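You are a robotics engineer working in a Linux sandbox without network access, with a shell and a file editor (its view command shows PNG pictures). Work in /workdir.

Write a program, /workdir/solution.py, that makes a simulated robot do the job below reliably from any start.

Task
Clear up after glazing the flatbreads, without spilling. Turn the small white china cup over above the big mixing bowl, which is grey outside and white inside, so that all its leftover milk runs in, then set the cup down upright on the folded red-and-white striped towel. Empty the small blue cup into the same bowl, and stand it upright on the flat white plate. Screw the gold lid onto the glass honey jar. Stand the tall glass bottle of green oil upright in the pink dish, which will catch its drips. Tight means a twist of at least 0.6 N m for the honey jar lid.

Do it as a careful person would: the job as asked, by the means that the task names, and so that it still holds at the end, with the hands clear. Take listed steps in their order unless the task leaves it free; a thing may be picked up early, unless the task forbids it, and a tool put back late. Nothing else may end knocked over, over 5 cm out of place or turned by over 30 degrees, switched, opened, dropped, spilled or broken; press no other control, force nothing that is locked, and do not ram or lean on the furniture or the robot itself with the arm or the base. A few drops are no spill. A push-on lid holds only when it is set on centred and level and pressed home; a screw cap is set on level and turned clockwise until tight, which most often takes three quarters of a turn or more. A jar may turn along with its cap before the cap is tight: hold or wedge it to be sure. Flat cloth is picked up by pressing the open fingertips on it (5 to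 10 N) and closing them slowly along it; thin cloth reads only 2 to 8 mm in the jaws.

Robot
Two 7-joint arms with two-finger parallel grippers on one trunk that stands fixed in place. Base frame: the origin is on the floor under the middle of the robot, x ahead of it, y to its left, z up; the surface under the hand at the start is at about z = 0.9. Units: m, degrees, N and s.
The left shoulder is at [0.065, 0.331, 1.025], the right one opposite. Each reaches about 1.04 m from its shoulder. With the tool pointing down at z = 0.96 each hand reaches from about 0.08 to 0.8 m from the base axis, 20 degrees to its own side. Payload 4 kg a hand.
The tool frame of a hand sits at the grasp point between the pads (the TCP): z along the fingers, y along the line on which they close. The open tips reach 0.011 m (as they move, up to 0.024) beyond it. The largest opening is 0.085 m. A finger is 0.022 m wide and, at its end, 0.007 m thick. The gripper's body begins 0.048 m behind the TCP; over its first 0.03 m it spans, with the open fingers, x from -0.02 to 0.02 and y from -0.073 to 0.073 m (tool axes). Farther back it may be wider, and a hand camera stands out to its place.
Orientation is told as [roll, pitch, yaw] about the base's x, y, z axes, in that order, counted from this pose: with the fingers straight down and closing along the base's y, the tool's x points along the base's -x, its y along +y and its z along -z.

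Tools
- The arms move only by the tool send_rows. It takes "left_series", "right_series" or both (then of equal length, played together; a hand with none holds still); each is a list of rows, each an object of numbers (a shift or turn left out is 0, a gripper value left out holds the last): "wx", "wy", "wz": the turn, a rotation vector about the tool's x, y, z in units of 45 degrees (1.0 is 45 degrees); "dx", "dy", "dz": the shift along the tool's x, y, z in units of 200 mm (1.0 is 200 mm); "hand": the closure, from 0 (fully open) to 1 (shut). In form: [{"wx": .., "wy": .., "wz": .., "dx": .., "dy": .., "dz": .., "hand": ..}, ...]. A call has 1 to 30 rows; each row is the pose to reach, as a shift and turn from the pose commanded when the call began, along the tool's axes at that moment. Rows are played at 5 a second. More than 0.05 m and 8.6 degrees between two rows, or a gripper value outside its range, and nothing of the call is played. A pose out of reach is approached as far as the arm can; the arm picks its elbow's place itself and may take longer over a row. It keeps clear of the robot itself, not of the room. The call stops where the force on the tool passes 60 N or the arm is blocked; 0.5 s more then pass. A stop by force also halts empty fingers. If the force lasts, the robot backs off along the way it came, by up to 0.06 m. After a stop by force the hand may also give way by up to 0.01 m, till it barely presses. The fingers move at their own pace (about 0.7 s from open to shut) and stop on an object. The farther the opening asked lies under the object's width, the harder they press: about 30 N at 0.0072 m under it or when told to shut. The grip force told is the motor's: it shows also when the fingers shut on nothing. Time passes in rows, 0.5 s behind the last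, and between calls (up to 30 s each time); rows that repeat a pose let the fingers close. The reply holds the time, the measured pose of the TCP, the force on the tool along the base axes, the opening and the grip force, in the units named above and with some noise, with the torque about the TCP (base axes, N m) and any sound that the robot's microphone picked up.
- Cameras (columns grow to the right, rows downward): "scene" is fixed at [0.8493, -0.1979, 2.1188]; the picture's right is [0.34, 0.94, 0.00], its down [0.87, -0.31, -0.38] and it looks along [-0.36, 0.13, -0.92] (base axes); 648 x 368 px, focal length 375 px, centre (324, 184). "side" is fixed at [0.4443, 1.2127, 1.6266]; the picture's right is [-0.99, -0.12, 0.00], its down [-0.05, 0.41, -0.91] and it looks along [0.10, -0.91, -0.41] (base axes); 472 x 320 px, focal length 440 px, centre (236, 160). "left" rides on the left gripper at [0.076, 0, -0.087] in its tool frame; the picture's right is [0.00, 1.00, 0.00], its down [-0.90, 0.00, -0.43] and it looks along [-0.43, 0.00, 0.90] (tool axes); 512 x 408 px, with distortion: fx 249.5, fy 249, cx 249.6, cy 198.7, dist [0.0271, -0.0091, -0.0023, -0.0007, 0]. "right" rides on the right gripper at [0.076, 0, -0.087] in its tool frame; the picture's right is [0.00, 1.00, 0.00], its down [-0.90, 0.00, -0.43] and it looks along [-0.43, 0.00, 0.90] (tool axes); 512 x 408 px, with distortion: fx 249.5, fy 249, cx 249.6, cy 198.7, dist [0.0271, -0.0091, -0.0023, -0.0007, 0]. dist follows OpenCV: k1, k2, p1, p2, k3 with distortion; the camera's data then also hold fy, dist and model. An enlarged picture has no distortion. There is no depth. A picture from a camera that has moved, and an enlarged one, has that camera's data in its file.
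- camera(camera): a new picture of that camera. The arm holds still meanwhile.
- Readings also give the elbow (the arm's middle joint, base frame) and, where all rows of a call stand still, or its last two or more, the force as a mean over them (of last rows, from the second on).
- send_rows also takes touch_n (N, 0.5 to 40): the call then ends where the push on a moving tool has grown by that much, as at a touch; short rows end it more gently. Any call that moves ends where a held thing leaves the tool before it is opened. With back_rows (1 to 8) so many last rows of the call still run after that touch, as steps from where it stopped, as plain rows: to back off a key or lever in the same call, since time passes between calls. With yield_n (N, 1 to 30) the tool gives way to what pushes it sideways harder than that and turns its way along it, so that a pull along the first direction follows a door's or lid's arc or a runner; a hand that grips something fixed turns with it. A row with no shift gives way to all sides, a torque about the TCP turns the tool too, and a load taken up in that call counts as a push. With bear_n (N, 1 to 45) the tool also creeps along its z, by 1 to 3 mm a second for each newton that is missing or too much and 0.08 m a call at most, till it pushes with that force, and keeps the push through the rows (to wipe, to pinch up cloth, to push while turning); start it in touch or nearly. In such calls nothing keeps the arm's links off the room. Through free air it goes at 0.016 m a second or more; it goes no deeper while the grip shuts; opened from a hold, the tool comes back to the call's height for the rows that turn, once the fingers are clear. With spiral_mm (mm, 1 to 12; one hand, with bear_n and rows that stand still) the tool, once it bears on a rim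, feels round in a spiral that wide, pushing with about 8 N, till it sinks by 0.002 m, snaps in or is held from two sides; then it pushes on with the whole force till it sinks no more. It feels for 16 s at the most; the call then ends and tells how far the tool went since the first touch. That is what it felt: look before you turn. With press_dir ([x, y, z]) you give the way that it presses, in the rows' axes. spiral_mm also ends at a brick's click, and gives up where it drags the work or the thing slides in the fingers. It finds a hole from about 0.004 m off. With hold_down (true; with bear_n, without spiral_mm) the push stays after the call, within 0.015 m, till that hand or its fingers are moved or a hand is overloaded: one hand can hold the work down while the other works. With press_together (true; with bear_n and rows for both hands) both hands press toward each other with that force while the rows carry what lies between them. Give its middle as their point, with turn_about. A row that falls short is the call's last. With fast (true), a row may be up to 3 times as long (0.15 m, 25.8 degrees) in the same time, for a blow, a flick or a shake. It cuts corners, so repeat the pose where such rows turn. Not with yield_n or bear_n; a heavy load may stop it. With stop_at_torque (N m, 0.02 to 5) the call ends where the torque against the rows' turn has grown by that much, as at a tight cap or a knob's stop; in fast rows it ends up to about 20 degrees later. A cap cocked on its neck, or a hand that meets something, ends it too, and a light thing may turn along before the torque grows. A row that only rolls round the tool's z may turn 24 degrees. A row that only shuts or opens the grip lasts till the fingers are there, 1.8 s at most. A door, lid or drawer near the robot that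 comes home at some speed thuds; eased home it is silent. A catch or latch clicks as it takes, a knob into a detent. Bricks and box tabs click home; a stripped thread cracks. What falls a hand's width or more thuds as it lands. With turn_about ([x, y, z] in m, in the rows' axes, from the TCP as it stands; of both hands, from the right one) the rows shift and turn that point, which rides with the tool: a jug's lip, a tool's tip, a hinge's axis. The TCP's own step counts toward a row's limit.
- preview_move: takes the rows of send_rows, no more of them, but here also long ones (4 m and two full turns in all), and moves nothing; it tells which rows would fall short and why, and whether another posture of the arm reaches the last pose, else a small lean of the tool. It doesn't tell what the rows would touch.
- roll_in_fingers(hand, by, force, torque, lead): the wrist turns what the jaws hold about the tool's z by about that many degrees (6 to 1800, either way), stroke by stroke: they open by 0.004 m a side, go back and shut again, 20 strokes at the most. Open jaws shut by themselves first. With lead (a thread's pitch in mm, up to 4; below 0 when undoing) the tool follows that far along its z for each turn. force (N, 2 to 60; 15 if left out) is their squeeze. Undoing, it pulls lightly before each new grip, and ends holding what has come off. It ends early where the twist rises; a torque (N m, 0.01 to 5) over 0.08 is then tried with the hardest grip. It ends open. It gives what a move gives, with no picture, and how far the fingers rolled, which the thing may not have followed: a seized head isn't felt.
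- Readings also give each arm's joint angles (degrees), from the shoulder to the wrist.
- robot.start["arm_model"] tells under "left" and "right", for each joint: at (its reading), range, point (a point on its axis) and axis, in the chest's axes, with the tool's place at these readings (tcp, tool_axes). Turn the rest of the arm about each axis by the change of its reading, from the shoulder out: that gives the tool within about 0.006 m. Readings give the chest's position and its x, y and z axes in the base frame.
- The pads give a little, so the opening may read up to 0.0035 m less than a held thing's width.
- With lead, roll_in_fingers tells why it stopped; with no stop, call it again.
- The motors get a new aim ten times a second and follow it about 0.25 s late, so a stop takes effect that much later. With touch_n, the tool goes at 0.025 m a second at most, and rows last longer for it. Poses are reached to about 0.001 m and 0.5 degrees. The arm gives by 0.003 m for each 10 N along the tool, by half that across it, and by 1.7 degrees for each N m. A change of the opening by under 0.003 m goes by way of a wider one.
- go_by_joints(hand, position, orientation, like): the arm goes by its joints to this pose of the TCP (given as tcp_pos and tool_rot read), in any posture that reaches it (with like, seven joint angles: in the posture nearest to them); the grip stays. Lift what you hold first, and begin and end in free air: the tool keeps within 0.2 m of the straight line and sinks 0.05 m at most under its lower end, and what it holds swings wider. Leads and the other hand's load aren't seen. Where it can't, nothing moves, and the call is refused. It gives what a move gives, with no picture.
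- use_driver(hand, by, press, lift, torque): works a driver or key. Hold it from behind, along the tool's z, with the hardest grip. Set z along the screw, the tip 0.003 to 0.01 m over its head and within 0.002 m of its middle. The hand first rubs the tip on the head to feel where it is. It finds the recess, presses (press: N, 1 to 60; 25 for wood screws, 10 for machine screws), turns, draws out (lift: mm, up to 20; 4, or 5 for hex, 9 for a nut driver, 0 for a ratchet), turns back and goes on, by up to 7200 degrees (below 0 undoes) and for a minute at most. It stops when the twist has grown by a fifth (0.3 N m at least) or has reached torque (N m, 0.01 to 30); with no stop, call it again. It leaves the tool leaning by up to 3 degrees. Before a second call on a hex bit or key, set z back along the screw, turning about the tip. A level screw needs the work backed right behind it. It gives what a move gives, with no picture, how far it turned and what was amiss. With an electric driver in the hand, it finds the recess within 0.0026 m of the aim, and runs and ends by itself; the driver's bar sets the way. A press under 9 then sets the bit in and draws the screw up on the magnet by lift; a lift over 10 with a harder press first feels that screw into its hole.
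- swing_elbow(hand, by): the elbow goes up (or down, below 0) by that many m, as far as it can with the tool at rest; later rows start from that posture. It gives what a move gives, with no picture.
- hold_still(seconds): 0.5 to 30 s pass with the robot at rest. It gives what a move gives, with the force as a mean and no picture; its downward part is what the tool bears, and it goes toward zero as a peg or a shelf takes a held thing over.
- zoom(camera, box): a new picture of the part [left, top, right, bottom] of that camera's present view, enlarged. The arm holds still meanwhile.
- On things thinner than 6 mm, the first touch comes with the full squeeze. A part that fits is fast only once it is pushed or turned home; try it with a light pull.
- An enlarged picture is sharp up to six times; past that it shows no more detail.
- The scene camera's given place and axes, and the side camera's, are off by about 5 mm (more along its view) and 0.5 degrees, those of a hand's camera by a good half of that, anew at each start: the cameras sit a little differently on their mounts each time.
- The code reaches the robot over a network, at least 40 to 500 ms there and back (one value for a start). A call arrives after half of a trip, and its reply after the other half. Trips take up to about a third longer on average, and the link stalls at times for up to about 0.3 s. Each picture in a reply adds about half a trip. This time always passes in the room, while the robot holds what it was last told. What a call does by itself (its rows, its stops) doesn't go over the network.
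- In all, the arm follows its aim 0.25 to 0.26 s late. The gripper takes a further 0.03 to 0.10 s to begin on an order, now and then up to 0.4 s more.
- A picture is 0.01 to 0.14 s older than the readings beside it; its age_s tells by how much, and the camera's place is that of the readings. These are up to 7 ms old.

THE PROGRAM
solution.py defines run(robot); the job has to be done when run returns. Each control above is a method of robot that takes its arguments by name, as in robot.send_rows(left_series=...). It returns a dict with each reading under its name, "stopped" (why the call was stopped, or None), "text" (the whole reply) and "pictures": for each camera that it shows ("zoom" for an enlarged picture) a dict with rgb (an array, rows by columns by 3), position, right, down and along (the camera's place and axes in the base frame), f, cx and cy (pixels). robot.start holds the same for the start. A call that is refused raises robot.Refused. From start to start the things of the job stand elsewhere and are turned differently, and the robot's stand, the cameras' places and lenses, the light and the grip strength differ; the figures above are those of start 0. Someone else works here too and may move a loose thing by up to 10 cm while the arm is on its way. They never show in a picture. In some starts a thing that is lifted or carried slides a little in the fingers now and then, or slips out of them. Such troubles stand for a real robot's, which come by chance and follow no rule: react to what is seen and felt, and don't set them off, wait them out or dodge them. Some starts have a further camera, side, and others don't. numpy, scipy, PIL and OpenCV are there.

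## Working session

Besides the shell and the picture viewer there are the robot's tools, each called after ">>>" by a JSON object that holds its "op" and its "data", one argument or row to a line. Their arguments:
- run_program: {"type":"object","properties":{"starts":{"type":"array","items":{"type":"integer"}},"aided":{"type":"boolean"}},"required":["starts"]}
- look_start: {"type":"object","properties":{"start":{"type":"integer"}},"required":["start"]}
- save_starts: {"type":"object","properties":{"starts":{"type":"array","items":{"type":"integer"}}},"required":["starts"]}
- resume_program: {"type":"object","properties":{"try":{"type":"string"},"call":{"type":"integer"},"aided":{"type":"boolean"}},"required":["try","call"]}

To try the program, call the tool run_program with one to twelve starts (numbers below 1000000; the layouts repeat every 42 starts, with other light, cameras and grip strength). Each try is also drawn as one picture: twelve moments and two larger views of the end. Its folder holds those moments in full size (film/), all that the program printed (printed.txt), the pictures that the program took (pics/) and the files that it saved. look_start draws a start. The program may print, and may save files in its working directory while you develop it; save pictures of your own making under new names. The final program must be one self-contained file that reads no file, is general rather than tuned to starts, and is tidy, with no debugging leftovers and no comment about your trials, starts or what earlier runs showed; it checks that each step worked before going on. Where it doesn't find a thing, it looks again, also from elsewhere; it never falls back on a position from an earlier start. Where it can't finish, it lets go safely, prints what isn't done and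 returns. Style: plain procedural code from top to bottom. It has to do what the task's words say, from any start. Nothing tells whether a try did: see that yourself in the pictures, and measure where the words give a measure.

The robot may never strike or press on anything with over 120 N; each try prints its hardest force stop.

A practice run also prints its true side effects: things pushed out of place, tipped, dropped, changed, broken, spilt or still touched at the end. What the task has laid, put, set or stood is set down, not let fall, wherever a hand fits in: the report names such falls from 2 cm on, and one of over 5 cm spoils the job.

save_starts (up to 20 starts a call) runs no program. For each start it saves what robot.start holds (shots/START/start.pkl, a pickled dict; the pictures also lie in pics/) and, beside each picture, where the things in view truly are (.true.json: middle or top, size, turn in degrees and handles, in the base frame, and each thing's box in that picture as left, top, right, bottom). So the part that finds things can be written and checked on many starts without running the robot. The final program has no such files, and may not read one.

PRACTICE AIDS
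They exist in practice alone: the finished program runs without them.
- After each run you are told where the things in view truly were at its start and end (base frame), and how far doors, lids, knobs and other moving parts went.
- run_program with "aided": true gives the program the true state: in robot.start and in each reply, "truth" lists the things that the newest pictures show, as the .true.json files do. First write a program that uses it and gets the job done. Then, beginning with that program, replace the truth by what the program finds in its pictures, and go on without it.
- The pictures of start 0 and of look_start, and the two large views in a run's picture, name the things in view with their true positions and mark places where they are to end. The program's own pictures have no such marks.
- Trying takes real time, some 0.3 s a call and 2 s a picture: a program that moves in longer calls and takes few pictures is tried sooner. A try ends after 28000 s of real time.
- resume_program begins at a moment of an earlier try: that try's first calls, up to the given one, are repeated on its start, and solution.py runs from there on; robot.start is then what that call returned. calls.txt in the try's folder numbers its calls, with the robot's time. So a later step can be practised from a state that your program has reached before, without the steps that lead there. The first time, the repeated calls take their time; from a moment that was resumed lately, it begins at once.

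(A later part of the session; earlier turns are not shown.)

```bash
cd /workdir; cat parts/20_plan.py parts/30_move.py
```

```text
# ---------------------------------------------------------------- planning

# Balls that cover the hand (tool axes: x, y, z, radius) and the arm (share of the link, radius).
HAND_BALLS = np.array([
    [0, 0, -0.075, 0.032], [0, 0, -0.115, 0.042], [-0.037, 0, -0.1, 0.02], [0.08, 0, -0.095, 0.02],
    [0.055, 0.025, -0.155, 0.025], [0.055, -0.025, -0.155, 0.025], [0, 0, -0.16, 0.043],
    [0, 0, -0.21, 0.043], [0, 0, -0.26, 0.052], [0, 0, -0.31, 0.064]])
FOREARM = np.array([[0.0, 0.072], [0.2, 0.06], [0.4, 0.05], [0.6, 0.05], [0.8, 0.055]])
UPPER_ARM = np.array([[0.2, 0.06], [0.4, 0.055], [0.6, 0.055], [0.8, 0.062]])
TRUNK = (-0.01, 0.0, 0.045, 2.0)
CLUTTER_TOP = TABLE + 0.06
PARKED = np.radians([-65, -15, 0, 72, 0, 105, 0])   # folded, high and turned outward, out of the scene camera's way
JOINT_STRENGTH = np.array([34.8, 34.8, 34.8, 34.8, 7.5, 7.5, 7.5])


def make_grasp(opening=FULL_OPENING, point=(0, 0, 0), load=(), weight=0.0):
    """What the planner knows of a hand: opening, work point, balls and weight of its load."""
    return {"opening": opening, "point": np.array(point, float), "load": np.reshape(load, (-1, 4)), "weight": weight}


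def balls(frames, grasp):
    """Centres and radii of balls over the load, fingers, hand and arm, in this order."""
    tcp, tool, points, _ = frames
    half = grasp["opening"] / 2
    fingers = [[0, side * y, z, radius] for side in (1, -1) for y, z, radius in
               ((half + 0.004, 0.005, 0.014), (half + 0.012, -0.027, 0.017), (0.03 + half / 2, -0.06, 0.02))]
    rigid = np.vstack([grasp["load"], fingers, HAND_BALLS])
    shoulder, elbow, wrist = points[:, None, 1], points[:, None, 3], points[:, None, 5]
    centres = np.concatenate([tcp[:, None] + rigid[:, :3] @ tool.transpose(0, 2, 1),
                              elbow + FOREARM[:, :1] * (wrist - elbow),
                              shoulder + UPPER_ARM[:, :1] * (elbow - shoulder)], axis=1)
    return centres, np.concatenate([rigid[:, 3], FOREARM[:, 1], UPPER_ARM[:, 1]])


def surroundings(hand, ignore=(), partner=False):
    """Upright cylinders (x, y, radius, top) and the other arm's balls that a hand must miss."""
    cylinders = [TRUNK] + [(*place[:2], radius, place[2] + height) for name, place in places.items()
                           if name not in ignore for radius, height in SHAPES[name]]
    other = other_hand(hand)
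    cylinders.append((*state["arms"][other]["points"][0][:2], 0.06, 1.08))
    centres, radii = balls(forward(other, joints_now(other)[None]), make_grasp())
    return np.array(cylinders), np.column_stack([centres[0], radii + (-0.03 if partner else 0.02)])


def clutter_distance(x, y):
    """Level distance to the nearest thing on the table that is not part of the job."""
    index = [np.clip(np.round((value - middle) / MAP_CELL).astype(int) + MAP_CELLS, 0, 2 * MAP_CELLS)
             for value, middle in zip((x, y), TABLE_MIDDLE)]
    return state["clutter"][tuple(index)]


def joint_loads(frames, weight):
    """Torque of the arm's own weight and of its load on each joint."""
    tcp, _, points, axes = frames
    moments = np.zeros_like(points)
    for centre, force, joints in ((points[:, 3], 19.4, 3), (points[:, 5], 19.3, 5), (tcp, 10.0 + weight, 6)):
        moments[:, :joints] += force * (centre[:, None] - points[:, :joints])
    return moments[..., 0] * axes[..., 1] - moments[..., 1] * axes[..., 0]


def droop(hand, joints):
    """Cost of an elbow well under its highest place, which is not where the arm puts it by itself."""
    shoulder, elbow, wrist = forward(hand, joints)[2][:, [1, 3, 5]].transpose(1, 0, 2)
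    axis = (wrist - shoulder) / np.linalg.norm(wrist - shoulder, axis=1, keepdims=True)
    outward = elbow - shoulder - ((elbow - shoulder) * axis).sum(1, keepdims=True) * axis
    highest = np.linalg.norm(outward, axis=1) * np.linalg.norm(axis[:, :2], axis=1)
    return 80 * np.maximum(highest - outward[:, 2] - 0.08, 0)


def risk(hand, joints, grasp, around, leeway=0):
    """Cost of each posture: grows near things and joint limits, infinite where it is not safe.

    With a leeway of 1 the margins are narrower, for a move that is already under way.
    """
    arm = state["arms"][hand]
    frames = forward(hand, joints)
    centres, radii = balls(frames, grasp)
    x, y, z = centres.astype(np.float32).transpose(2, 0, 1)
    cylinders, others = around
    gap = np.hypot(clutter_distance(x, y), np.maximum(z - CLUTTER_TOP, 0))
    for cx, cy, radius, top in cylinders.tolist():
        aside, above = np.maximum(np.sqrt((x - cx) ** 2 + (y - cy) ** 2) - radius, 0), np.maximum(z - top, 0)
        gap = np.minimum(gap, np.sqrt(aside ** 2 + above ** 2))
    for cx, cy, cz, radius in others[others[:, 3] > 0.018].tolist():
        gap = np.minimum(gap, np.sqrt((x - cx) ** 2 + (y - cy) ** 2 + (z - cz) ** 2) - radius)
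    gap = (gap - radii).min(1)
    tips, whole_hand = len(grasp["load"]) + 6, len(radii) - len(FOREARM) - len(UPPER_ARM)
    over_table = (z - radii)[:, tips:].min(1) - TABLE
    shoulder, elbow = frames[2][:, 1], frames[2][:, 3]
    for share in (-0.3, 0.0, 0.3, 0.6):
        own = shoulder + share * ((elbow - shoulder) if share > 0 else 0.42 * UP)
        apart = np.linalg.norm(centres[:, :whole_hand] - own[:, None], axis=2) - radii[:whole_hand]
        gap = np.minimum(gap, apart.min(1) - 0.06)
    slack = np.degrees(np.minimum(joints - arm["range"][:, 0], arm["range"][:, 1] - joints)).min(1)
    strain = np.abs(joint_loads(frames, grasp["weight"])) / JOINT_STRENGTH
    cost = (12 * np.maximum(1 - gap / 0.05, 0) ** 2 + 3 * np.maximum(1 - over_table / 0.03, 0) ** 2
            + 6 * np.maximum(1 - slack / 15, 0) ** 2
            + (150 * np.maximum(strain - 0.82, 0) ** 2 + 600 * np.maximum(strain - 0.94, 0) ** 2).sum(1)
            + 20 * np.maximum(-0.03 - elbow[:, 0], 0) + 20 * np.maximum(TABLE + 0.2 - elbow[:, 2], 0))
    safe = (gap > 0.005 - 0.006 * leeway) & (over_table > 0.002 - 0.004 * leeway) & (slack > 3 - 2 * leeway)
    return np.where(safe & (strain.max(1) < 1 + 0.028 * leeway), cost, np.inf)


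def trace(hand, joints, start, goal, grasp, around, leeway):
    """Follow a straight leg from each posture; gives the end postures and the legs' costs."""
    change = goal - start
    steps = np.maximum(np.linalg.norm(change[:, :3], axis=1) / 0.04, np.linalg.norm(change[:, 3:], axis=1) / 10)
    steps = np.maximum(np.ceil(steps), 1).astype(int)
    joints, cost = joints.copy(), steps.astype(float)
    for k in range(1, steps.max() + 1):
        live = np.flatnonzero((steps >= k) & np.isfinite(cost))
        if not len(live):
            break
        way = start[live] + change[live] * (k / steps[live])[:, None]
        moved, miss = inverse(hand, joints[live], *tool_pose(way, grasp["point"]), 3)
        stride = np.degrees(np.abs(moved - joints[live]).max(1))
        cost[live] += np.where(miss < 0.002 + 0.006 * leeway, (stride / 14) ** 4, np.inf)
        cost[live] += risk(hand, moved, grasp, around, leeway)
        joints[live] = moved
    return joints, cost


def to(place=(KEEP, KEEP), z=KEEP, turn=0.0, lean=KEEP, roll=KEEP, back=0.0):
    """A step of a plan. The azimuth is given as a turn, and back stops short along the heading."""
    return [place[0], place[1], z, turn, lean, roll, back]


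def resolve(way, step):
    """The way that a step leads to."""
    step = np.asarray(step, float)
    goal = np.where(np.isnan(step[..., :6]), way, step[..., :6])
    goal[..., 3] = way[..., 3] + step[..., 3]
    goal[..., :3] -= step[..., 6:] * heading(goal[..., 3])
    return goal


def entry_ways(step, azimuths, leans):
    return np.array([resolve(np.array([0, 0, 0, azimuth, lean, 0.0]), step) for azimuth in azimuths for lean in leans])


def search(hand, stages, entries=None):
    """Beam search through stages of (alternative step lists, grasp, surroundings).

    It begins at the hand's present way, or at any posture for any of the entry ways. Gives
    plans, cheapest first: cost, first posture, first way, and the ways of each stage.
    """
    _, grasp, around = stages[0]
    if entries is None:
        joints, ways, cost = joints_now(hand)[None], way_now(hand, grasp["point"])[None], np.zeros(1)
    else:
        joints, index = postures(hand, *tool_pose(entries, grasp["point"]), max(20, 1000 // len(entries)))
        ways = entries[index]
        if not len(joints):
            return []
        travel = np.degrees(np.abs(joints - joints_now(hand)))
        cost = travel.max(1) / 15 + travel[:, :3].sum(1) / 40 + droop(hand, joints)
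        cost += 3 * risk(hand, joints, grasp, around)
    first, history = joints, ways[:, None]
    for options, grasp, around in stages:
        options = np.array(options, float)
        order = np.argsort(cost)
        order = order[np.isfinite(cost[order])]
        if not len(order):
            return []
        kinds = np.column_stack([history[order, -1, 3] // 20, np.round(joints[order][:, [2, 4]] / 0.7)])
        order = order[np.sort(np.unique(kinds, axis=0, return_index=True)[1])][:max(12, 500 // len(options))]
        parent, steps = np.repeat(order, len(options)), np.tile(options, (len(order), 1, 1))
        first, history, joints, cost = first[parent], history[parent], joints[parent], cost[parent]
        for k in range(steps.shape[1]):
            goal = resolve(history[:, -1], steps[:, k])
            joints, extra = trace(hand, joints, history[:, -1], goal, grasp, around, entries is None)
            history, cost = np.concatenate([history, goal[:, None]], axis=1), cost + extra
            alive = np.isfinite(cost)
            if not alive.any():
                return []
            first, history, joints, cost, steps = (a[alive] for a in (first, history, joints, cost, steps))
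    cuts = np.cumsum([len(options[0]) for options, _, _ in stages])[:-1]
    return [{"hand": hand, "cost": cost[i], "posture": first[i], "entry": history[i, 0],
             "legs": np.split(history[i, 1:], cuts), "grasp": stages[0][1]} for i in np.argsort(cost)[:8]]


def joint_route(hand, goal, direct, partner):
    """Postures that lead the empty arm clear of everything to the goal, or None."""
    start, around = joints_now(hand), surroundings(hand, partner=partner)
    grasp = make_grasp(float(reading(hand, "gripper_width")))
    share = state["random"].uniform(0.1, 0.9, (160, 1))
    vias = start + share * (goal - start) + state["random"].normal(0, [0.5, 0.3, 0.4, 0.4, 0.4, 0.4, 0.3], (160, 7))
    vias[80:] = PARKED + state["random"].normal(0, [0.8, 0.2, 0.3, 0.2, 0.5, 0.3, 0.5], (80, 7))
    vias[0] = (start + goal) / 2
    cost = np.where(np.arange(len(vias)) > 0, 8.0 + droop(hand, vias), 0.0 if direct else np.inf)
    leaving = forward(hand, start[None])[0]
    for a, b in ((start, vias), (vias, goal)):
        span = np.degrees(np.abs(b - a).max(1))
        path = (a + np.linspace(0, 1, 20)[:, None, None] * (b - a)).reshape(-1, 7)
        tcp = forward(hand, path)[0]
        danger = risk(hand, path, grasp, around) + np.where(tcp[:, 2] < TABLE + 0.04, np.inf, 0)
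        danger = np.where(np.linalg.norm(tcp - leaving, axis=1) < 0.02, np.minimum(danger, 30), danger)
        cost += (span / 10 + 0.1) * (1 + danger.reshape(20, -1).mean(0))
    best = np.argmin(cost)
    if not np.isfinite(cost[best]):
        return None
    return [goal] if best == 0 else [vias[best], goal]


# ---------------------------------------------------------------- moving

def other_hand(hand):
    return HANDS[1 - HANDS.index(hand)]


def call(control, **arguments):
    """Use a control and keep its readings."""
    robot = state["robot"]
    try:
        reply = getattr(robot, control)(**arguments)
    except robot.Refused as refusal:
        raise Refusal(f"{control} was refused: {refusal}")
    if "time" in reply:
        state["now"] = reply
    return reply


def reading(hand, name):
    return np.array(state["now"][f"{hand}_{name}"])


def joints_now(hand):
    return np.radians(reading(hand, "joint angles"))


def measured_pose(hand):
    turn = Rotation.from_euler("xyz", reading(hand, "tool_rot"), degrees=True)
    return reading(hand, "tcp_pos"), turn.as_matrix() @ TOOL_DOWN


def way_now(hand, point=np.zeros(3)):
    tcp, tool = state["sent"][hand]
    return np.concatenate([tcp + tool @ point, state["angles"][hand]])


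def take_measured(hand):
    """After a stop the hand's aim is where it stands."""
    tcp, tool = state["sent"][hand] = measured_pose(hand)
    known = state["angles"][hand]

    def misfit(angles):
        turn = Rotation.from_matrix(attitude(angles).T @ tool).as_rotvec(degrees=True)
        return np.append(turn, 0.05 * (angles - known)[2])

    state["angles"][hand] = least_squares(misfit, known).x


def closure(opening):
    return float(np.clip(1 - opening / FULL_OPENING, 0, 1))


def follow(hand, ways, point=np.zeros(3), stride=0.04, swing=8.0, eased=0, opening=None, **options):
    """Move through the ways in straight legs. True if a touch or a torque ended the move.

    Stride and swing bound a row. An eased leg has at least that many rows and starts and ends softly.
    """
    last, samples = way_now(hand, point), []
    for way in np.atleast_2d(np.array(ways, float)):
        tcp, tool = tool_pose(np.linspace(last, way, 21), point)
        length = np.linalg.norm(np.diff(tcp, axis=0), axis=1).max() * 20
        turn = np.degrees(Rotation.from_matrix(tool[1:] @ tool[:-1].transpose(0, 2, 1)).magnitude().max()) * 20
        rows = int(np.ceil(max(length / stride, turn / swing, 0.5) * (2 if eased else 1)))
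        shares = np.linspace(0, 1, max(rows, eased) + 1)[1:, None]
        if eased:
            shares -= np.sin(2 * np.pi * shares) / (2 * np.pi)
        samples += list(last + shares * (way - last))
        last = way
    for batch in np.array_split(np.array(samples), -(-len(samples) // 30)):
        origin, axes = state["sent"][hand]
        tcp, tool = tool_pose(batch, point)
        turns = Rotation.from_matrix(axes.T @ tool).as_rotvec(degrees=True)
        rows = [dict(zip(("dx", "dy", "dz", "wx", "wy", "wz"), values))
                for values in np.hstack([(tcp - origin) @ axes / 0.2, turns / 45]).tolist()]
        if opening is not None:
            rows[0]["hand"] = closure(opening)
        reply = call("send_rows", **{f"{hand}_series": rows}, **options)
        remarks = " ".join(f"{key}: {value}" for key, value in reply.items()
                           if key.startswith("stopped in") or "out of reach" in key)
        if remarks or reply["stopped"] or "bear_n" in options:
            at, axes = measured_pose(hand)
            nearest = np.argmin(np.linalg.norm(tcp - at, axis=1) + 0.1 * np.linalg.norm(tool - axes, axis=(1, 2)))
            state["angles"][hand] = batch[nearest, 3:]
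            take_measured(hand)
        else:
            state["sent"][hand], state["angles"][hand] = (tcp[-1], tool[-1]), batch[-1, 3:]
        if remarks or reply["stopped"]:
            if "asked" in remarks:
                return True
            raise Trouble(f"the {hand} hand fell short ({remarks or reply['stopped']})")
    return False


def shift(hand, by, **options):
    return follow(hand, way_now(hand) + np.append(by, [0, 0, 0]), **options)


def set_fingers(hand, opening):
    """Open or shut the fingers and give the opening that they reach."""
    call("send_rows", **{f"{hand}_series": [{"hand": closure(opening)}]})
    return float(reading(hand, "gripper_width"))


def go_to_posture(hand, goal):
    """Go by the joints, in halves where the tool would stray far from the straight line."""
    start = joints_now(hand)
    tcp, tool, _, _ = forward(hand, np.linspace(start, goal, 21))
    line = (tcp[-1] - tcp[0]) / (np.linalg.norm(tcp[-1] - tcp[0]) + 1e-9)
    along = np.clip((tcp - tcp[0]) @ line, 0, np.linalg.norm(tcp[-1] - tcp[0]))
    stray = np.linalg.norm(tcp - tcp[0] - along[:, None] * line, axis=1).max()
    if stray > 0.17 or tcp[:, 2].min() < min(tcp[0, 2], tcp[-1, 2]) - 0.035:
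        go_to_posture(hand, (start + goal) / 2)
        return go_to_posture(hand, goal)
    turn = Rotation.from_matrix(tool[-1] @ TOOL_DOWN).as_euler("xyz", degrees=True)
    reply = call("go_by_joints", hand=hand, position=tcp[-1].tolist(), orientation=turn.tolist(),
                 like=np.degrees(goal).tolist())
    state["sent"][hand] = tcp[-1], tool[-1]
    if reply["stopped"] or np.linalg.norm(reading(hand, "tcp_pos") - tcp[-1]) > 0.02:
        take_measured(hand)
        raise Trouble(f"the {hand} arm did not reach its posture ({reply['stopped']})")


def travel(hand, goal, partner=False):
    """Bring an empty arm to a posture, by another route if one is refused. True if it got there."""
    for attempt in range(4):
        route = joint_route(hand, goal, attempt == 0, partner)
        try:
            for posture in route or ():
                go_to_posture(hand, posture)
        except Refusal:
            continue
        if route:
            return True
    return False


def distrust(plan, name):
    """Extra cost of a plan that resembles ones that have gone wrong, so that a new try differs."""
    return sum(8 + 12 * (np.linalg.norm(heading(azimuth) - heading(plan["entry"][3])) < 0.4)
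               for what, hand, azimuth in state["missed"] if (what, hand) == (name, plan["hand"]))


def enter(plans, name, partner=False):
    """Bring an empty hand to the entry of the best plan that it can get to; gives that plan."""
    for plan in sorted(plans, key=lambda plan: plan["cost"] + distrust(plan, name))[:6]:
        hand = plan["hand"]
        state["entered"] = [(name, hand, plan["entry"][3])]
        if not partner:
            park(other_hand(hand))
        if travel(hand, plan["posture"], partner):
            state["angles"][hand] = plan["entry"][3:]
            planned, present = forward(hand, np.array([plan["posture"], joints_now(hand)]))[2][:, 3, 2]
            if abs(planned - present) > 0.02:
                call("swing_elbow", hand=hand, by=float(planned - present))
            return plan
    raise Trouble(f"no clear way to the {name}")


def is_parked(hand):
    return np.abs(joints_now(hand) - PARKED).max() < 0.4


def park(hand, partner=False):
    if not (is_parked(hand) or travel(hand, PARKED, partner)):
        raise Trouble(f"no clear way back for the {hand} arm")


def level_hand_first():
    """At the jar, the hand that holds it from the side has to leave before the one on top."""
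    return sorted(HANDS, key=lambda hand: -measured_pose(hand)[1][2, 2])


def park_both():
    for hand in level_hand_first():
        park(hand, partner=not is_parked(other_hand(hand)))


def advance(hand, stages, what):
    """Plan the stages afresh from where the hand stands; gives the ways of the first."""
    plans = search(hand, stages) or search(hand, stages[:2])
    if not plans:
        raise Trouble(f"the {hand} hand has no clear way {what}")
    return plans[0]["legs"][0]


def draw_back():
    """Before anything is known of the table: hands up and toward their shoulders, then aside."""
    for hand in HANDS:
        arm, (tcp, tool) = state["arms"][hand], measured_pose(hand)
        if tcp[2] < TABLE + 0.33:
            inward = (shoulder_of(hand) - tcp) * [1, 1, 0]
            goal = tcp + inward * (1 - 0.27 / np.linalg.norm(inward)) + (TABLE + 0.32 - tcp[2]) * UP
            joints, _ = inverse(hand, joints_now(hand)[None], goal[None], tool[None], 12)
            go_to_posture(hand, np.clip(joints[0], arm["range"][:, 0] + 0.03, arm["range"][:, 1] - 0.03))
        go_to_posture(hand, PARKED)


def begin(robot):
    places.clear()
    state.clear()
    state.update(robot=robot, now=robot.start, random=np.random.default_rng(0), sent={}, angles={},
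                 held={}, above={}, blueness={}, drift={}, done=set(), missed=[],
                 scene=robot.start["pictures"]["scene"], clutter=np.ones((2 * MAP_CELLS + 1,) * 2))
    read_arm_models(robot.start)
    for hand in HANDS:
        state["angles"][hand] = np.array([180.0, 0.0, 0.0])
        take_measured(hand)
```

```bash
cd /workdir; sed -n 1,380p parts/50_job.py
```

```text
# ---------------------------------------------------------------- taking and setting down

TURNS = range(-90, 91, 18)
ALL_ROUND = range(-180, 180, 15)


def close_in(hand, name, stages, tolerance=0.015):
    """Look at a thing and go to the end of the first stage, until it stands where it is expected."""
    for _ in range(4):
        off = look_again(hand, name)
        if off < tolerance:
            return
        plan = stages()
        follow(hand, advance(hand, plan, f"to the {name}"), plan[0][1]["point"])
    raise Trouble(f"the {name} does not stay in place")


def grip(hand, name, grasp, narrowest, widest):
    """Shut the fingers on a thing and check that they hold it."""
    width = set_fingers(hand, 0)
    if not narrowest < width < widest:
        set_fingers(hand, min(width + 0.025, FULL_OPENING))
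        raise Trouble(f"the fingers missed the {name} (opening {width:.3f} m)")
    state["held"][hand] = name, dict(grasp, narrowest=narrowest - 0.002, origin=way_now(hand, grasp["point"]))


def still_holds(hand):
    return reading(hand, "gripper_width") > state["held"][hand][1]["narrowest"]


def check_hold(hand):
    if not still_holds(hand):
        raise Trouble(f"the {state['held'][hand][0]} has slipped out")


def lower(hand, point, depth, force):
    """Go down gently by at most depth; True if something was touched."""
    return follow(hand, resolve(way_now(hand, point), to(z=way_now(hand, point)[2] - depth)), point,
                  stride=0.004, touch_n=force)


def release(hand, opening):
    state["held"].pop(hand, None)
    set_fingers(hand, opening)


def level_axes(lean):
    """The heading and the upward direction in the axes of an unrolled tool."""
    sine, cosine = np.sin(np.radians(lean)), np.cos(np.radians(lean))
    return np.array([cosine, 0, sine]), np.array([sine, 0, -cosine])


# ---------------------------------------------------------------- the cups

CUP_HEIGHT, PINCH_OPENING = 0.046, 0.034
CUP_LEANS = (40, 47, 55)   # a steep pinch holds more of the wall, a flat one reaches farther
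CUP_CARRY = TABLE + 0.21
ON_TARGET = 0.028


def cup_grasp(side, lean):
    """A pinch on the wall to one side of the cup; the work point is the middle of the rim."""
    ahead, up = level_axes(lean)
    rim = np.array([0, side * 0.039, 0]) + 0.004 * ahead + np.interp(lean, (40, 55), (0.003, -0.002)) * up
    return dict(make_grasp(PINCH_OPENING, rim, [*(rim - 0.02 * up), 0.047], 2.0), side=side, lean=lean)


def cup_stages(hand, cup, target, grasp):
    """Named stages from above the cup to above its place on the target."""
    side, lean, empty = grasp["side"], grasp["lean"], dict(grasp, load=np.zeros((0, 4)), weight=0.0)
    shut, rim, seat = dict(grasp, opening=0.01), places[cup][2] + CUP_HEIGHT, TABLE + SEAT[target] + CUP_HEIGHT
    free, over = surroundings(hand, [cup]), surroundings(hand, [cup, target])
    start = over if cup in state["done"] else free
    stages = {"hover": ([[to(places[cup], rim + 0.07, back=0.06)]], empty, start),
              "pinch": ([[to(places[cup], rim + 0.037), to(z=rim)]], empty, start),
              "lift": ([[to(z=rim + 0.03), to(z=CUP_CARRY)]], shut, start)}
    if cup not in state["done"]:
        stages.update({
            "near bowl": ([[to(places["bowl"], CUP_CARRY, turn, back=0.14)] for turn in TURNS], shut, free),
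            "over bowl": ([[to(places["bowl"], turn=turn)] for turn in (-20, 0, 20)], shut, free),
            "pour": ([[to(z=TABLE + 0.195, turn=turn, lean=68, roll=80 * side),
                       to(z=TABLE + 0.205, lean=79, roll=115 * side),
                       to(z=TABLE + 0.255, lean=98, roll=168 * side)] for turn in (-25, 0, 25)], shut, free),
            "turn up": ([[to(z=TABLE + 0.22, turn=turn, lean=70, roll=90 * side),
                          to(z=CUP_CARRY, lean=lean, roll=0)] for turn in (-25, 0, 25)], shut, free)})
    stages.update({
        "near target": ([[to(places[target], CUP_CARRY, turn, back=back)] for turn in TURNS for back in (0.13, 0.18)],
                        shut, free),
        "over target": ([[to(places[target], seat + 0.06, turn, back=0.025), to(places[target], seat + 0.035)]
                         for turn in (-20, 0, 20)], shut, over),
        "set down": ([[to(z=seat), to(z=seat + 0.04), to(z=seat + 0.09, back=0.08)]], empty, over)})
    return stages


def onward(stages, first):
    names = list(stages)
    return [stages[name] for name in names[names.index(first):]]


def cup_plans(cup, target):
    """Plans for both hands and both sides of the cup, with the steepest pinch that reaches with ease."""
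    plans = []
    for lean in CUP_LEANS:
        for hand in HANDS:
            for side in (1, -1):
                stages = cup_stages(hand, cup, target, cup_grasp(side, lean))
                entries = entry_ways(stages["hover"][0][0][0], ALL_ROUND, [lean])
                plans += [dict(plan, cost=plan["cost"] + 3 * lean) for plan in search(hand, onward(stages, "pinch"), entries)]
    return plans


def carry_cup(cup, target):
    """Empty a cup into the bowl, unless that is done, and stand it on the target."""
    plan = enter(cup_plans(cup, target), cup)
    hand, grasp = plan["hand"], cup_grasp(plan["grasp"]["side"], plan["grasp"]["lean"])
    point = grasp["point"]

    def rest(first):
        return onward(cup_stages(hand, cup, target, grasp), first)

    def ways(stage):
        return advance(hand, rest(stage), f"with the {cup} ({stage})")

    def carry(stage, goal, must_show=False):
        for _ in range(4):
            follow(hand, ways(stage), point, eased=7)
            check_hold(hand)
            if not has_moved(hand, goal, must_show):
                return
        raise Trouble(f"the {goal} does not stay in place")

    close_in(hand, cup, lambda: rest("hover"))
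    above, pinch = ways("pinch")
    follow(hand, above, point, stride=0.02, opening=PINCH_OPENING)
    if follow(hand, pinch, point, stride=0.005, touch_n=6):
        raise Trouble(f"the fingers came down on the {cup}")
    grip(hand, cup, grasp, 0.004, 0.016)
    follow(hand, ways("lift"), point, stride=0.03, eased=5)
    check_hold(hand)
    if cup not in state["done"]:
        carry("near bowl", "bowl", must_show=True)
        carry("over bowl", "bowl")
        follow(hand, ways("pour"), point, swing=6)
        call("hold_still", seconds=2)
        check_hold(hand)
        follow(hand, ways("turn up"), point)
        state["done"].add(cup)
    carry("near target", target)
    follow(hand, ways("over target"), point, stride=0.03, eased=5)
    check_hold(hand)
    if not lower(hand, point, 0.06, 7):
        raise Trouble(f"the {cup} found no footing")
    note(cup, way_now(hand, point))
    release(hand, PINCH_OPENING)
    follow(hand, [resolve(way_now(hand, point), step) for step in
                  (to(z=places[cup][2] + 0.086), to(z=places[cup][2] + 0.136, back=0.08))], point, stride=0.02)
    set_fingers(hand, FULL_OPENING)
    park(hand)


def clear_cup(cup, target):
    """Deal with a cup until it is empty and is seen standing on its target."""
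    for _ in range(3):
        need(target, cup, *(() if cup in state["done"] else ("bowl",)))
        if cup in state["done"] and level_distance(places[cup], places[target]) < ON_TARGET:
            return
        carry_cup(cup, target)
    raise Trouble(f"the {cup} is not well on the {target}")


# ---------------------------------------------------------------- the lid

CAMERA_AHEAD, SIGHT_HEIGHT = 0.076, 0.083   # a hand's camera looks straight down on a thing from here
LID_GRIP, LID_OPENING = TABLE + 0.021, 0.08
JAR_TOP = TABLE + 0.096
LID_SEATED = JAR_TOP + 0.0135               # height of the TCP when the lid has sunk onto the thread
JAR_GRIP, JAR_LEAN = TABLE + 0.048, 80
TIGHT, WELL_TIGHT = 0.67, 0.8               # measured twists, with room for the sensor's noise


def centre_of(hand, name):
    """The middle of the lid or jar, finely, from an enlarged picture taken straight above it."""
    foot = places[name]
    picture = enlarge(hand, photograph(hand), name, foot + SHAPES[name][0][1] * UP, 0.05, 0)
    if picture is None:
        raise Trouble(f"lost sight of the {name}")
    place, score = fine_spot(name, picture, foot)
    if score < SURE_SCORE:
        raise Trouble(f"the {name} does not show clearly")
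    return place


def lid_stages(hand):
    lid, jar, around = places["lid"], places["jar"], surroundings(hand, ["lid", "jar"])
    empty, full = make_grasp(LID_OPENING), make_grasp(0.06, load=[0, 0, 0.014, 0.03])
    beside = surroundings(hand, ["lid"])
    sight = TABLE + 0.014 + SIGHT_HEIGHT
    return {
        "sight": ([[to(lid, sight, back=CAMERA_AHEAD)]], empty, beside),
        "second sight": ([[to(lid, turn=turn, back=CAMERA_AHEAD)] for turn in (-150, -110, 110, 150)], empty, beside),
        "take": ([[to(lid, LID_GRIP + 0.05, turn), to(z=LID_GRIP)] for turn in range(-60, 61, 30)], empty, beside),
        "lift": ([[to(z=JAR_TOP + 0.06)]], full, beside),
        "sight jar": ([[to(jar, JAR_TOP + SIGHT_HEIGHT, turn, back=CAMERA_AHEAD)] for turn in range(-60, 181, 20)], full, around),
        "over jar": ([[to(jar, JAR_TOP + 0.045), to(z=JAR_TOP + 0.028)]], full, around),
        "screw": ([[to(z=LID_SEATED), to(turn=-160)]], full, around)}


def set_lid_on():
    """Take the lid and set it centred on the jar's neck; gives the hand that holds it."""
    plans = []
    for hand in HANDS:
        stages = lid_stages(hand)
        plans += search(hand, onward(stages, "second sight"), entry_ways(stages["sight"][0][0][0], ALL_ROUND, [0]))
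    hand = enter(plans, "lid")["hand"]

    def rest(first):
        return onward(lid_stages(hand), first)

    def ways(stage):
        return advance(hand, rest(stage), f"with the lid ({stage})")

    # Two sights from different sides tell the lid's true middle and the camera's own error.
    close_in(hand, "lid", lambda: rest("sight"), 0.008)
    first, first_turn = complex(*centre_of(hand, "lid")[:2]), np.exp(1j * np.radians(way_now(hand)[3]))
    follow(hand, ways("second sight"), opening=LID_OPENING)
    second, second_turn = complex(*centre_of(hand, "lid")[:2]), np.exp(1j * np.radians(way_now(hand)[3]))
    error = (first - second) / (first_turn - second_turn)
    if abs(error) > 0.012:
        raise Trouble("the lid moved while it was measured")
    middle = second - error * second_turn
    places["lid"] = np.array([middle.real, middle.imag, TABLE])
    above, down = ways("take")
    follow(hand, above, stride=0.03)
    if follow(hand, down, stride=0.005, touch_n=6):
        raise Trouble("the fingers came down on the lid")
    call("hold_still", seconds=0.5)
    grip(hand, "lid", make_grasp(0.06, load=[0, 0, 0.014, 0.03]), 0.055, 0.063)
    tcp, tool = measured_pose(hand)
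    off_middle = (places["lid"] - tcp)[:2] @ tool[:2, 0]
    follow(hand, ways("lift"), stride=0.03, eased=5)
    follow(hand, ways("sight jar"), eased=6)
    for _ in range(3):
        check_hold(hand)
        close_in(hand, "jar", lambda: rest("sight jar"), 0.008)
        azimuth = way_now(hand)[3]
        middle = complex(*centre_of(hand, "jar")[:2]) - error * np.exp(1j * np.radians(azimuth))
        places["jar"] = np.array([middle.real, middle.imag, TABLE])
        above, low = ways("over jar")
        aim = places["jar"] - off_middle * heading(azimuth)
        follow(hand, [above, resolve(low, to(aim))], stride=0.02, eased=4)
        call("hold_still", seconds=0.5)
        shift(hand, (aim - reading(hand, "tcp_pos")) * [1, 1, 0])
        touched = lower(hand, np.zeros(3), 0.032, 5)
        if touched and way_now(hand)[2] > LID_SEATED + 0.003:
            follow(hand, resolve(way_now(hand), to(turn=-40)), bear_n=8)
        if touched and way_now(hand)[2] < LID_SEATED + 0.003:
            return hand
        follow(hand, resolve(way_now(hand), to(z=JAR_TOP + 0.055)), stride=0.01)
        take_measured(hand)
        follow(hand, ways("sight jar"), eased=6)
    raise Trouble("the lid does not sink onto the jar's neck")


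def regrip_lid(hand, turn):
    """Let go of the lid on the jar, turn the hand back, and take the lid again at the right height."""
    release(hand, LID_OPENING)
    follow(hand, resolve(way_now(hand), to(z=LID_SEATED + 0.003, turn=turn)))
    take_measured(hand)
    follow(hand, resolve(way_now(hand), to(places["jar"], LID_SEATED - 0.001)))
    grip(hand, "jar", make_grasp(0.06), 0.055, 0.063)


def turning_room(hand, sense):
    """How many degrees the hand can turn about the jar, clockwise if sense is -1."""
    joints, around = joints_now(hand)[None], surroundings(hand, ["jar", "lid"], partner=True)
    for turn in range(10, 200, 10):
        way = resolve(way_now(hand), to(turn=sense * turn))
        joints, _ = inverse(hand, joints, *tool_pose(way[None], np.zeros(3)), 3)
        if not np.isfinite(risk(hand, joints, make_grasp(0.06), around, leeway=1)[0]):
            return turn - 30
    return 180


def screw(hand, degrees, torque, swing):
    """Turn the lid clockwise, pressing lightly, with a new grip when the wrist runs out.

    True if the twist rose to the torque before so many degrees were turned.
    """
    while degrees > 1:
        if turning_room(hand, -1) < 30:
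            regrip_lid(hand, max(turning_room(hand, 1), 0))
        elif way_now(hand)[2] < LID_SEATED - 0.0045:
            regrip_lid(hand, 0)
        stroke = min(degrees, turning_room(hand, -1), 28 * swing)
        if stroke <= 0:
            raise Trouble("the wrist has no room to turn")
        stopped = follow(hand, resolve(way_now(hand), to(turn=-stroke)), swing=swing, bear_n=12, stop_at_torque=torque)
        check_hold(hand)
        places["jar"] = np.append(way_now(hand)[:2], TABLE)
        if stopped:
            return True
        degrees -= stroke
    return False


def tighten(hand):
    """Screw the lid home while the jar is held. True once the twist has been measured as tight."""
    for _ in range(3):
        if not screw(hand, 400, 0.6, 4):
            return False
        twists = [0.0]
        while len(twists) < 10 and np.mean(twists[-2:]) < WELL_TIGHT:
            follow(hand, resolve(way_now(hand), to(turn=-2)))
            twists.append(call("hold_still", seconds=0.5)[f"{hand}_ft_torque"][2])
        if np.mean(sorted(twists)[-3 if len(twists) > 3 else -2:]) > TIGHT:
            return True
        regrip_lid(hand, 0)
    return False


def holding_plans(helper, jar):
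    """Plans for the other hand to take the jar from the side."""
    around = surroundings(helper, ["jar", "lid"], partner=True)
    stages = [([[to(jar, JAR_GRIP + 0.012, back=0.07), to(jar, JAR_GRIP, back=0.006)]], make_grasp(), around)]
    return search(helper, stages, entry_ways(to(jar, JAR_GRIP + 0.055, back=0.1), range(-180, 180, 8), [JAR_LEAN]))


def carry_plans(hand, goal):
    """Plans to carry the jar by its lid, just clear of the table."""
    height = way_now(hand)[2]
    grasp = make_grasp(0.06, load=[[0, 0, 0.045, 0.04], [0, 0, 0.085, 0.04]], weight=5.0)
    options = [[to(z=height + 0.015), to(goal, turn=turn)] for turn in (0, -25, 25)]
    return search(hand, [(options, grasp, surroundings(hand, ["jar", "lid"]))])


def carry_jar(hand, ways):
    follow(hand, ways, stride=0.03, eased=6)
    check_hold(hand)
    lower(hand, np.zeros(3), 0.03, 4)
    places["jar"] = np.append(way_now(hand)[:2], TABLE)


def within_reach(helper, jar):
    return min([plan["cost"] for plan in holding_plans(helper, jar)], default=np.inf) < 70


def bring_jar_near(hand, helper):
    """Carry the jar by its lid to the nearest spot at which the other hand can take it."""
    jar = places["jar"]
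    toward = azimuth_of(shoulder_of(helper) - jar)
    for distance in np.arange(0.05, 0.46, 0.05):
        for goal in jar + distance * heading(toward + np.array([0, -20, -40, 20, 40])):
            if goal[0] > min(jar[0], 0.3) and level_distance(goal, shoulder_of(helper)) < 0.92:
                plans = carry_plans(hand, goal)
                if plans and within_reach(helper, goal):
                    return carry_jar(hand, plans[0]["legs"][0])
    raise Trouble("the other hand cannot get at the jar")


def hold_jar(hand, helper):
    """Have the other hand take the jar from the side; gives its way out."""
    if not within_reach(helper, places["jar"]):
        bring_jar_near(hand, helper)
    plan = enter(holding_plans(helper, places["jar"]), "jar", partner=True)
    set_fingers(helper, FULL_OPENING)
    if follow(helper, plan["legs"][0], stride=0.005, touch_n=8):
        raise Trouble("the fingers bumped the jar")
    grip(helper, "jar", make_grasp(), 0.062, 0.074)
    return [plan["legs"][0][0], plan["entry"]]


def take_closed_jar():
    """Take hold of the lid that already sits on the jar; gives the hand."""
    def stages(hand):
        around, jar = surroundings(hand, ["jar", "lid"]), places["jar"]
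        return [([[to(jar, JAR_TOP + SIGHT_HEIGHT, back=CAMERA_AHEAD)]], make_grasp(), around),
                ([[to(jar, JAR_TOP + 0.045), to(z=LID_SEATED - 0.002)]], make_grasp(), around),
                ([[to(turn=-90)]], make_grasp(), around)]

    hand = enter([plan for hand in HANDS for plan in
```

```bash
cd /workdir; sed -n 380,700p parts/50_job.py
```

```text
    hand = enter([plan for hand in HANDS for plan in
                  search(hand, stages(hand)[1:], entry_ways(stages(hand)[0][0][0][0], ALL_ROUND, [0]))], "jar")["hand"]
    close_in(hand, "jar", lambda: stages(hand))
    above, down = advance(hand, stages(hand)[1:], "to the jar")
    follow(hand, above, stride=0.03, opening=FULL_OPENING)
    if follow(hand, down, stride=0.005, touch_n=6):
        raise Trouble("the fingers came down on the lid")
    grip(hand, "jar", make_grasp(0.06), 0.055, 0.063)
    return hand


def close_jar():
    if "jar" in state["done"]:
        return
    if "lid" in state["done"]:
        find("bottle", "jar")
    if "lid" in state["done"] and "jar" in places:
        hand = take_closed_jar()
    else:
        state["done"].discard("lid")
        need("jar", "lid")
        hand = set_lid_on()
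        state["done"].add("lid")
        places.pop("lid")
        state["held"][hand] = "jar", dict(state["held"][hand][1], origin=way_now(hand))
    screw(hand, 270, 0.3, 8)
    home = state.setdefault("jar home", places["jar"])
    helper = other_hand(hand)
    way_out = hold_jar(hand, helper)
    if not tighten(hand):
        raise Trouble("the lid does not come tight")
    state["done"].add("jar")
    release(helper, FULL_OPENING)
    follow(helper, way_out, stride=0.02)
    park(helper, partner=True)
    if level_distance(home, places["jar"]) > 0.02:
        for plan in carry_plans(hand, home)[:1]:
            carry_jar(hand, plan["legs"][0])
    release(hand, FULL_OPENING)
    shift(hand, 0.08 * UP, stride=0.02)


# ---------------------------------------------------------------- the bottle

NECK = TABLE + 0.338
BOTTLE_LIFT, BOTTLE_WEIGHT = 0.072, 16.3
DISH_HEIGHT, DISH_RIM, PUSH_OPENING = 0.041, 0.071, 0.06
IN_PLACE = 0.03
LOADED_REACH = 0.835   # the arm cannot bear the full bottle much farther from its shoulder


def bottle_grasp(lean):
    _, up = level_axes(lean)
    load = [[*(-drop * up), radius] for drop, radius in ((0.08, 0.036), (0.15, 0.047), (0.22, 0.047), (0.29, 0.047), (0.32, 0.045))]
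    return make_grasp(0.03, load=load, weight=BOTTLE_WEIGHT)


def bottle_stages(hand, lean, dish):
    bottle, full = places["bottle"], bottle_grasp(lean)
    free, over = surroundings(hand, ["bottle"]), surroundings(hand, ["bottle", "dish"])
    return {
        "sight": ([[to(bottle, NECK + 0.07, back=0.13)]], make_grasp(), surroundings(hand)),
        "take": ([[to(bottle, NECK, back=0.07), to(bottle, back=0.004)]], make_grasp(), free),
        "lift": ([[to(z=NECK + BOTTLE_LIFT)]], full, over),
        "carry": ([[to(dish, turn=turn)] for turn in range(-105, 106, 15)], full, over),
        "set down": ([[to(z=NECK + SEAT["dish"])]], full, over),
        "leave": ([[to(back=0.1)]], make_grasp(), over)}


def bottle_plans(dish):
    plans = []
    for hand in HANDS:
        if level_distance(dish, shoulder_of(hand)) < LOADED_REACH + 0.02:
            for lean in (70, 86):
                stages = bottle_stages(hand, lean, dish)
                plans += search(hand, onward(stages, "take"), entry_ways(stages["sight"][0][0][0], range(-120, 121, 10), [lean]))
    return plans


def dish_can_slide(start, goal):
    path = np.linspace(start, goal, 12)[1:]
    gaps = [np.linalg.norm((path - place)[:, :2], axis=1) - SHAPES[name][0][0]
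            for name, place in places.items() if name != "dish"]
    return np.min(gaps + [clutter_distance(path[:, 0], path[:, 1])]) > SHAPES["dish"][0][0] + 0.008


def draw_stages(hand, grasp, goal):
    rim, around = TABLE + DISH_HEIGHT, surroundings(hand, ["dish"])
    return [([[to(places["dish"], rim + 0.06, back=0.04)]], grasp, around),
            ([[to(places["dish"], rim + 0.03), to(z=rim - 0.002)]], grasp, around),
            ([[to(goal), to(z=rim + 0.06)]], grasp, around)]


def draw_plans(goal):
    plans = []
    for hand in HANDS:
        for side in (1, -1):
            stages = draw_stages(hand, make_grasp(PINCH_OPENING, [0, side * DISH_RIM, 0]), goal)
            plans += search(hand, stages[1:], entry_ways(stages[0][0][0][0], range(-90, 91, 10), (50, 60, 70)))
    return plans


def push_stages(hand, start, goal):
    """Push the dish, with the bottle in it, between the open fingertips."""
    grasp, around = make_grasp(PUSH_OPENING), surroundings(hand, ["dish", "bottle"])
    return [([[to(start, TABLE + 0.09, back=0.125)]], grasp, around),
            ([[to(start, TABLE + 0.027, back=0.1)]], grasp, around),
            ([[to(goal, back=0.08), to(goal, TABLE + 0.09, back=0.14)]], grasp, around)]


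def push_plans(start, goal):
    azimuths = azimuth_of(goal - start) + np.array([0, -8, 8, -16, 16])
    return [plan for hand in HANDS for stages in [push_stages(hand, start, goal)]
            for plan in search(hand, stages[1:], entry_ways(stages[0][0][0][0], azimuths, (45, 55, 65)))]


def drawing_choice():
    """Where to slide the dish so that an arm can bear the bottle there, with plans for it; or None."""
    dish, goals, choices = places["dish"], [], []
    for hand in HANDS:
        azimuth = azimuth_of(dish - shoulder_of(hand))
        goals += [(shoulder_of(hand) + reach * heading(azimuth + turn)) * [1, 1, 0] + TABLE * UP
                  for reach in (LOADED_REACH - 0.01, LOADED_REACH - 0.035) for turn in np.arange(-8, 8.1, 2)]
    goals = sorted((goal for goal in goals if dish_can_slide(dish, goal)), key=lambda goal: level_distance(goal, dish))
    for goal in goals[:10]:
        plans = draw_plans(goal)
        pushes = push_plans(goal, dish) if level_distance(goal, dish) > IN_PLACE else [{"cost": 0}]
        if plans and pushes and bottle_plans(goal):
            choices.append((sum(min(plan["cost"] for plan in part) for part in (plans, pushes)), goal, plans))
            if choices[-1][0] < 60:
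                break
    return min(choices, key=lambda choice: choice[0])[1:] if choices else None


def draw_dish(goal, plans):
    """Slide the empty dish to the goal by its rim."""
    dish, plan = places["dish"], enter(plans, "dish")
    hand, grasp = plan["hand"], plan["grasp"]
    close_in(hand, "dish", lambda: draw_stages(hand, grasp, goal))
    if level_distance(dish, places["dish"]) > 0.02:
        raise Trouble("the dish has been moved")
    state.setdefault("dish home", places["dish"])
    above, pinch = advance(hand, draw_stages(hand, grasp, goal)[1:], "to the dish")
    follow(hand, above, grasp["point"], stride=0.02, opening=PINCH_OPENING)
    if follow(hand, pinch, grasp["point"], stride=0.005, touch_n=6):
        raise Trouble("the fingers came down on the dish")
    grip(hand, "dish", grasp, 0.004, 0.016)
    follow(hand, resolve(pinch, to(goal)), grasp["point"], stride=0.02, eased=8)
    places["dish"] = goal
    release(hand, PINCH_OPENING)
    shift(hand, 0.06 * UP, stride=0.02)
    set_fingers(hand, FULL_OPENING)
    park(hand)


def carry_bottle(plans, aside=None):
    """Take the bottle by its neck and stand it in the dish, or else on the spot aside."""
    plan = enter(plans, "bottle")
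    hand, lean = plan["hand"], plan["entry"][4]

    def goal():
        return places["dish"] if aside is None else aside

    def rest(first):
        return onward(bottle_stages(hand, lean, goal()), first)

    def ways(stage):
        return advance(hand, rest(stage), f"with the bottle ({stage})")

    set_fingers(hand, FULL_OPENING)
    close_in(hand, "bottle", lambda: rest("sight"), 0.02)
    before, neck = ways("take")
    follow(hand, before, stride=0.025)
    if follow(hand, neck, stride=0.005, touch_n=4):
        raise Trouble("the fingers bumped the bottle")
    grip(hand, "bottle", bottle_grasp(lean), 0.025, 0.035)
    on_neck = reading(hand, "gripper_width")
    follow(hand, ways("lift"), eased=12)
    if reading(hand, "contact_force")[2] > -0.6 * BOTTLE_WEIGHT:
        raise Trouble("the bottle did not come up")
    if reading(hand, "gripper_width") > on_neck + 0.001:
        raise Trouble("the bottle has slid down to its cap")
    has_moved(hand, "dish")
    follow(hand, ways("carry"), eased=30)
    for back in (0.0, 0.012, -0.012):
        check_hold(hand)
        if has_moved(hand, "dish"):
            follow(hand, ways("carry"), eased=15)
        follow(hand, resolve(way_now(hand), to(goal(), back=back)), eased=6)
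        if lower(hand, np.zeros(3), BOTTLE_LIFT + 0.015, 13) and way_now(hand)[2] < NECK + 0.033:
            break
        follow(hand, resolve(way_now(hand), to(z=NECK + BOTTLE_LIFT)), eased=10)
    else:
        raise Trouble("the bottle finds no footing")
    note("bottle", way_now(hand))
    release(hand, FULL_OPENING)
    follow(hand, resolve(way_now(hand), to(back=0.1)), stride=0.02)
    park(hand)


def make_room():
    """Stand the bottle on a bare spot from which it no longer bars the way to the dish."""
    bottle = places["bottle"]
    away = azimuth_of(bottle - places["dish"])
    for spot in [bottle + distance * heading(away + turn) for distance in (0.14, 0.2, 0.26) for turn in (0, -35, 35, -70, 70)]:
        plans = bottle_plans(spot) if is_bare(spot, "bottle") else []
        places["bottle"] = spot
        helps = plans and drawing_choice()
        places["bottle"] = bottle
        if helps:
            return carry_bottle(plans, spot)
    raise Trouble("the dish is too far for the bottle, and there is no room to draw it near")


def stand_bottle():
    for _ in range(5):
        need("dish", "bottle")
        if level_distance(places["bottle"], places["dish"]) < 0.04:
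            return
        if plans := bottle_plans(places["dish"]):
            carry_bottle(plans)
        elif choice := drawing_choice():
            draw_dish(*choice)
        else:
            make_room()
    raise Trouble("the bottle is not in the dish")


def return_dish():
    """Push the dish back to its place, if it had to be drawn near."""
    home = state.get("dish home")
    if home is None or level_distance(home, places["dish"]) < IN_PLACE:
        return
    need("dish")
    hand = enter(push_plans(places["dish"], home), "dish")["hand"]
    set_fingers(hand, PUSH_OPENING)
    look_by_hand(hand, "dish", 0.03)
    follow(hand, advance(hand, push_stages(hand, places["dish"], home)[1:], "to the dish"), stride=0.005, touch_n=6)
    there, away = advance(hand, push_stages(hand, places["dish"], home)[2:], "behind the dish")
    if follow(hand, there, stride=0.005, touch_n=25):
        raise Trouble("the dish does not slide")
    follow(hand, away, stride=0.02)
    places["bottle"] = places["bottle"] + home - places["dish"]
    places["dish"] = home
    park(hand)
    need("dish")
    if level_distance(home, places["dish"]) > IN_PLACE:
        raise Trouble("the dish is not back in its place")


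# ---------------------------------------------------------------- the job

def put_down(hand):
    """Set down what a hand still holds, where it was taken if it is in the air, and open the hand."""
    name, grasp = state["held"][hand]
    point, origin = grasp["point"], grasp["origin"]
    way = way_now(hand, point)
    if still_holds(hand):
        if way[2] > origin[2] + 0.025 and name != "jar":
            options = [[to(z=max(way[2], origin[2] + 0.055), lean=origin[4], roll=0), to(origin, turn=turn),
                        to(z=origin[2] + 0.035)] for turn in TURNS]
            for plan in search(hand, [(options, grasp, surroundings(hand, [name]))])[:1]:
                follow(hand, plan["legs"][0], point, stride=0.03, eased=10)
        lower(hand, point, max(way_now(hand, point)[2] - origin[2], 0) + 0.025, 3 + 0.6 * grasp["weight"])
    note(name, way_now(hand, point))
    release(hand, PINCH_OPENING if name in (*CUPS, "dish") else FULL_OPENING)


def back_off(hand):
    """Let go safely and draw the fingers straight back."""
    take_measured(hand)
    if hand in state["held"]:
        put_down(hand)
    if not is_parked(hand):
        shift(hand, -0.085 * measured_pose(hand)[1][:, 2], stride=0.02)
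    set_fingers(hand, FULL_OPENING)


def attempt(words, step, *things):
    """Carry out a step, and tell if it did not come off. True if it did."""
    try:
        step(*things)
        return True
    except Trouble as trouble:
        print(f"Trying to {words}: {trouble}.")
        return False


def accomplish(words, step, *things):
    """Try a step several times, each time ending with both arms out of the way. True if it came off."""
    for _ in range(5):
        state["entered"] = []
        done = attempt(words, step, *things)
        if not done:
            state["missed"] += state["entered"]
            for hand in level_hand_first():
                attempt("let go", back_off, hand)
        attempt("take the arms away", park_both)
        if done:
            return True
    return False


def run(robot):
    begin(robot)
    accomplish("look over the table", survey)
    steps = [("empty the white cup into the bowl and stand it on the towel", clear_cup, "white cup", "towel"),
             ("empty the blue cup into the bowl and stand it on the plate", clear_cup, "blue cup", "plate"),
             ("screw the lid onto the honey jar", close_jar),
             ("stand the oil bottle in the dish", stand_bottle),
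             ("have the dish in its place", return_dish)]
    for step in steps:
        accomplish(*step)
    # A second round finds whether everything still holds, and mends what does not.
    undone = [step[0] for step in steps if not accomplish(*step)]
    print("Not done: " + "; ".join(undone) + "." if undone else "All done.")
```

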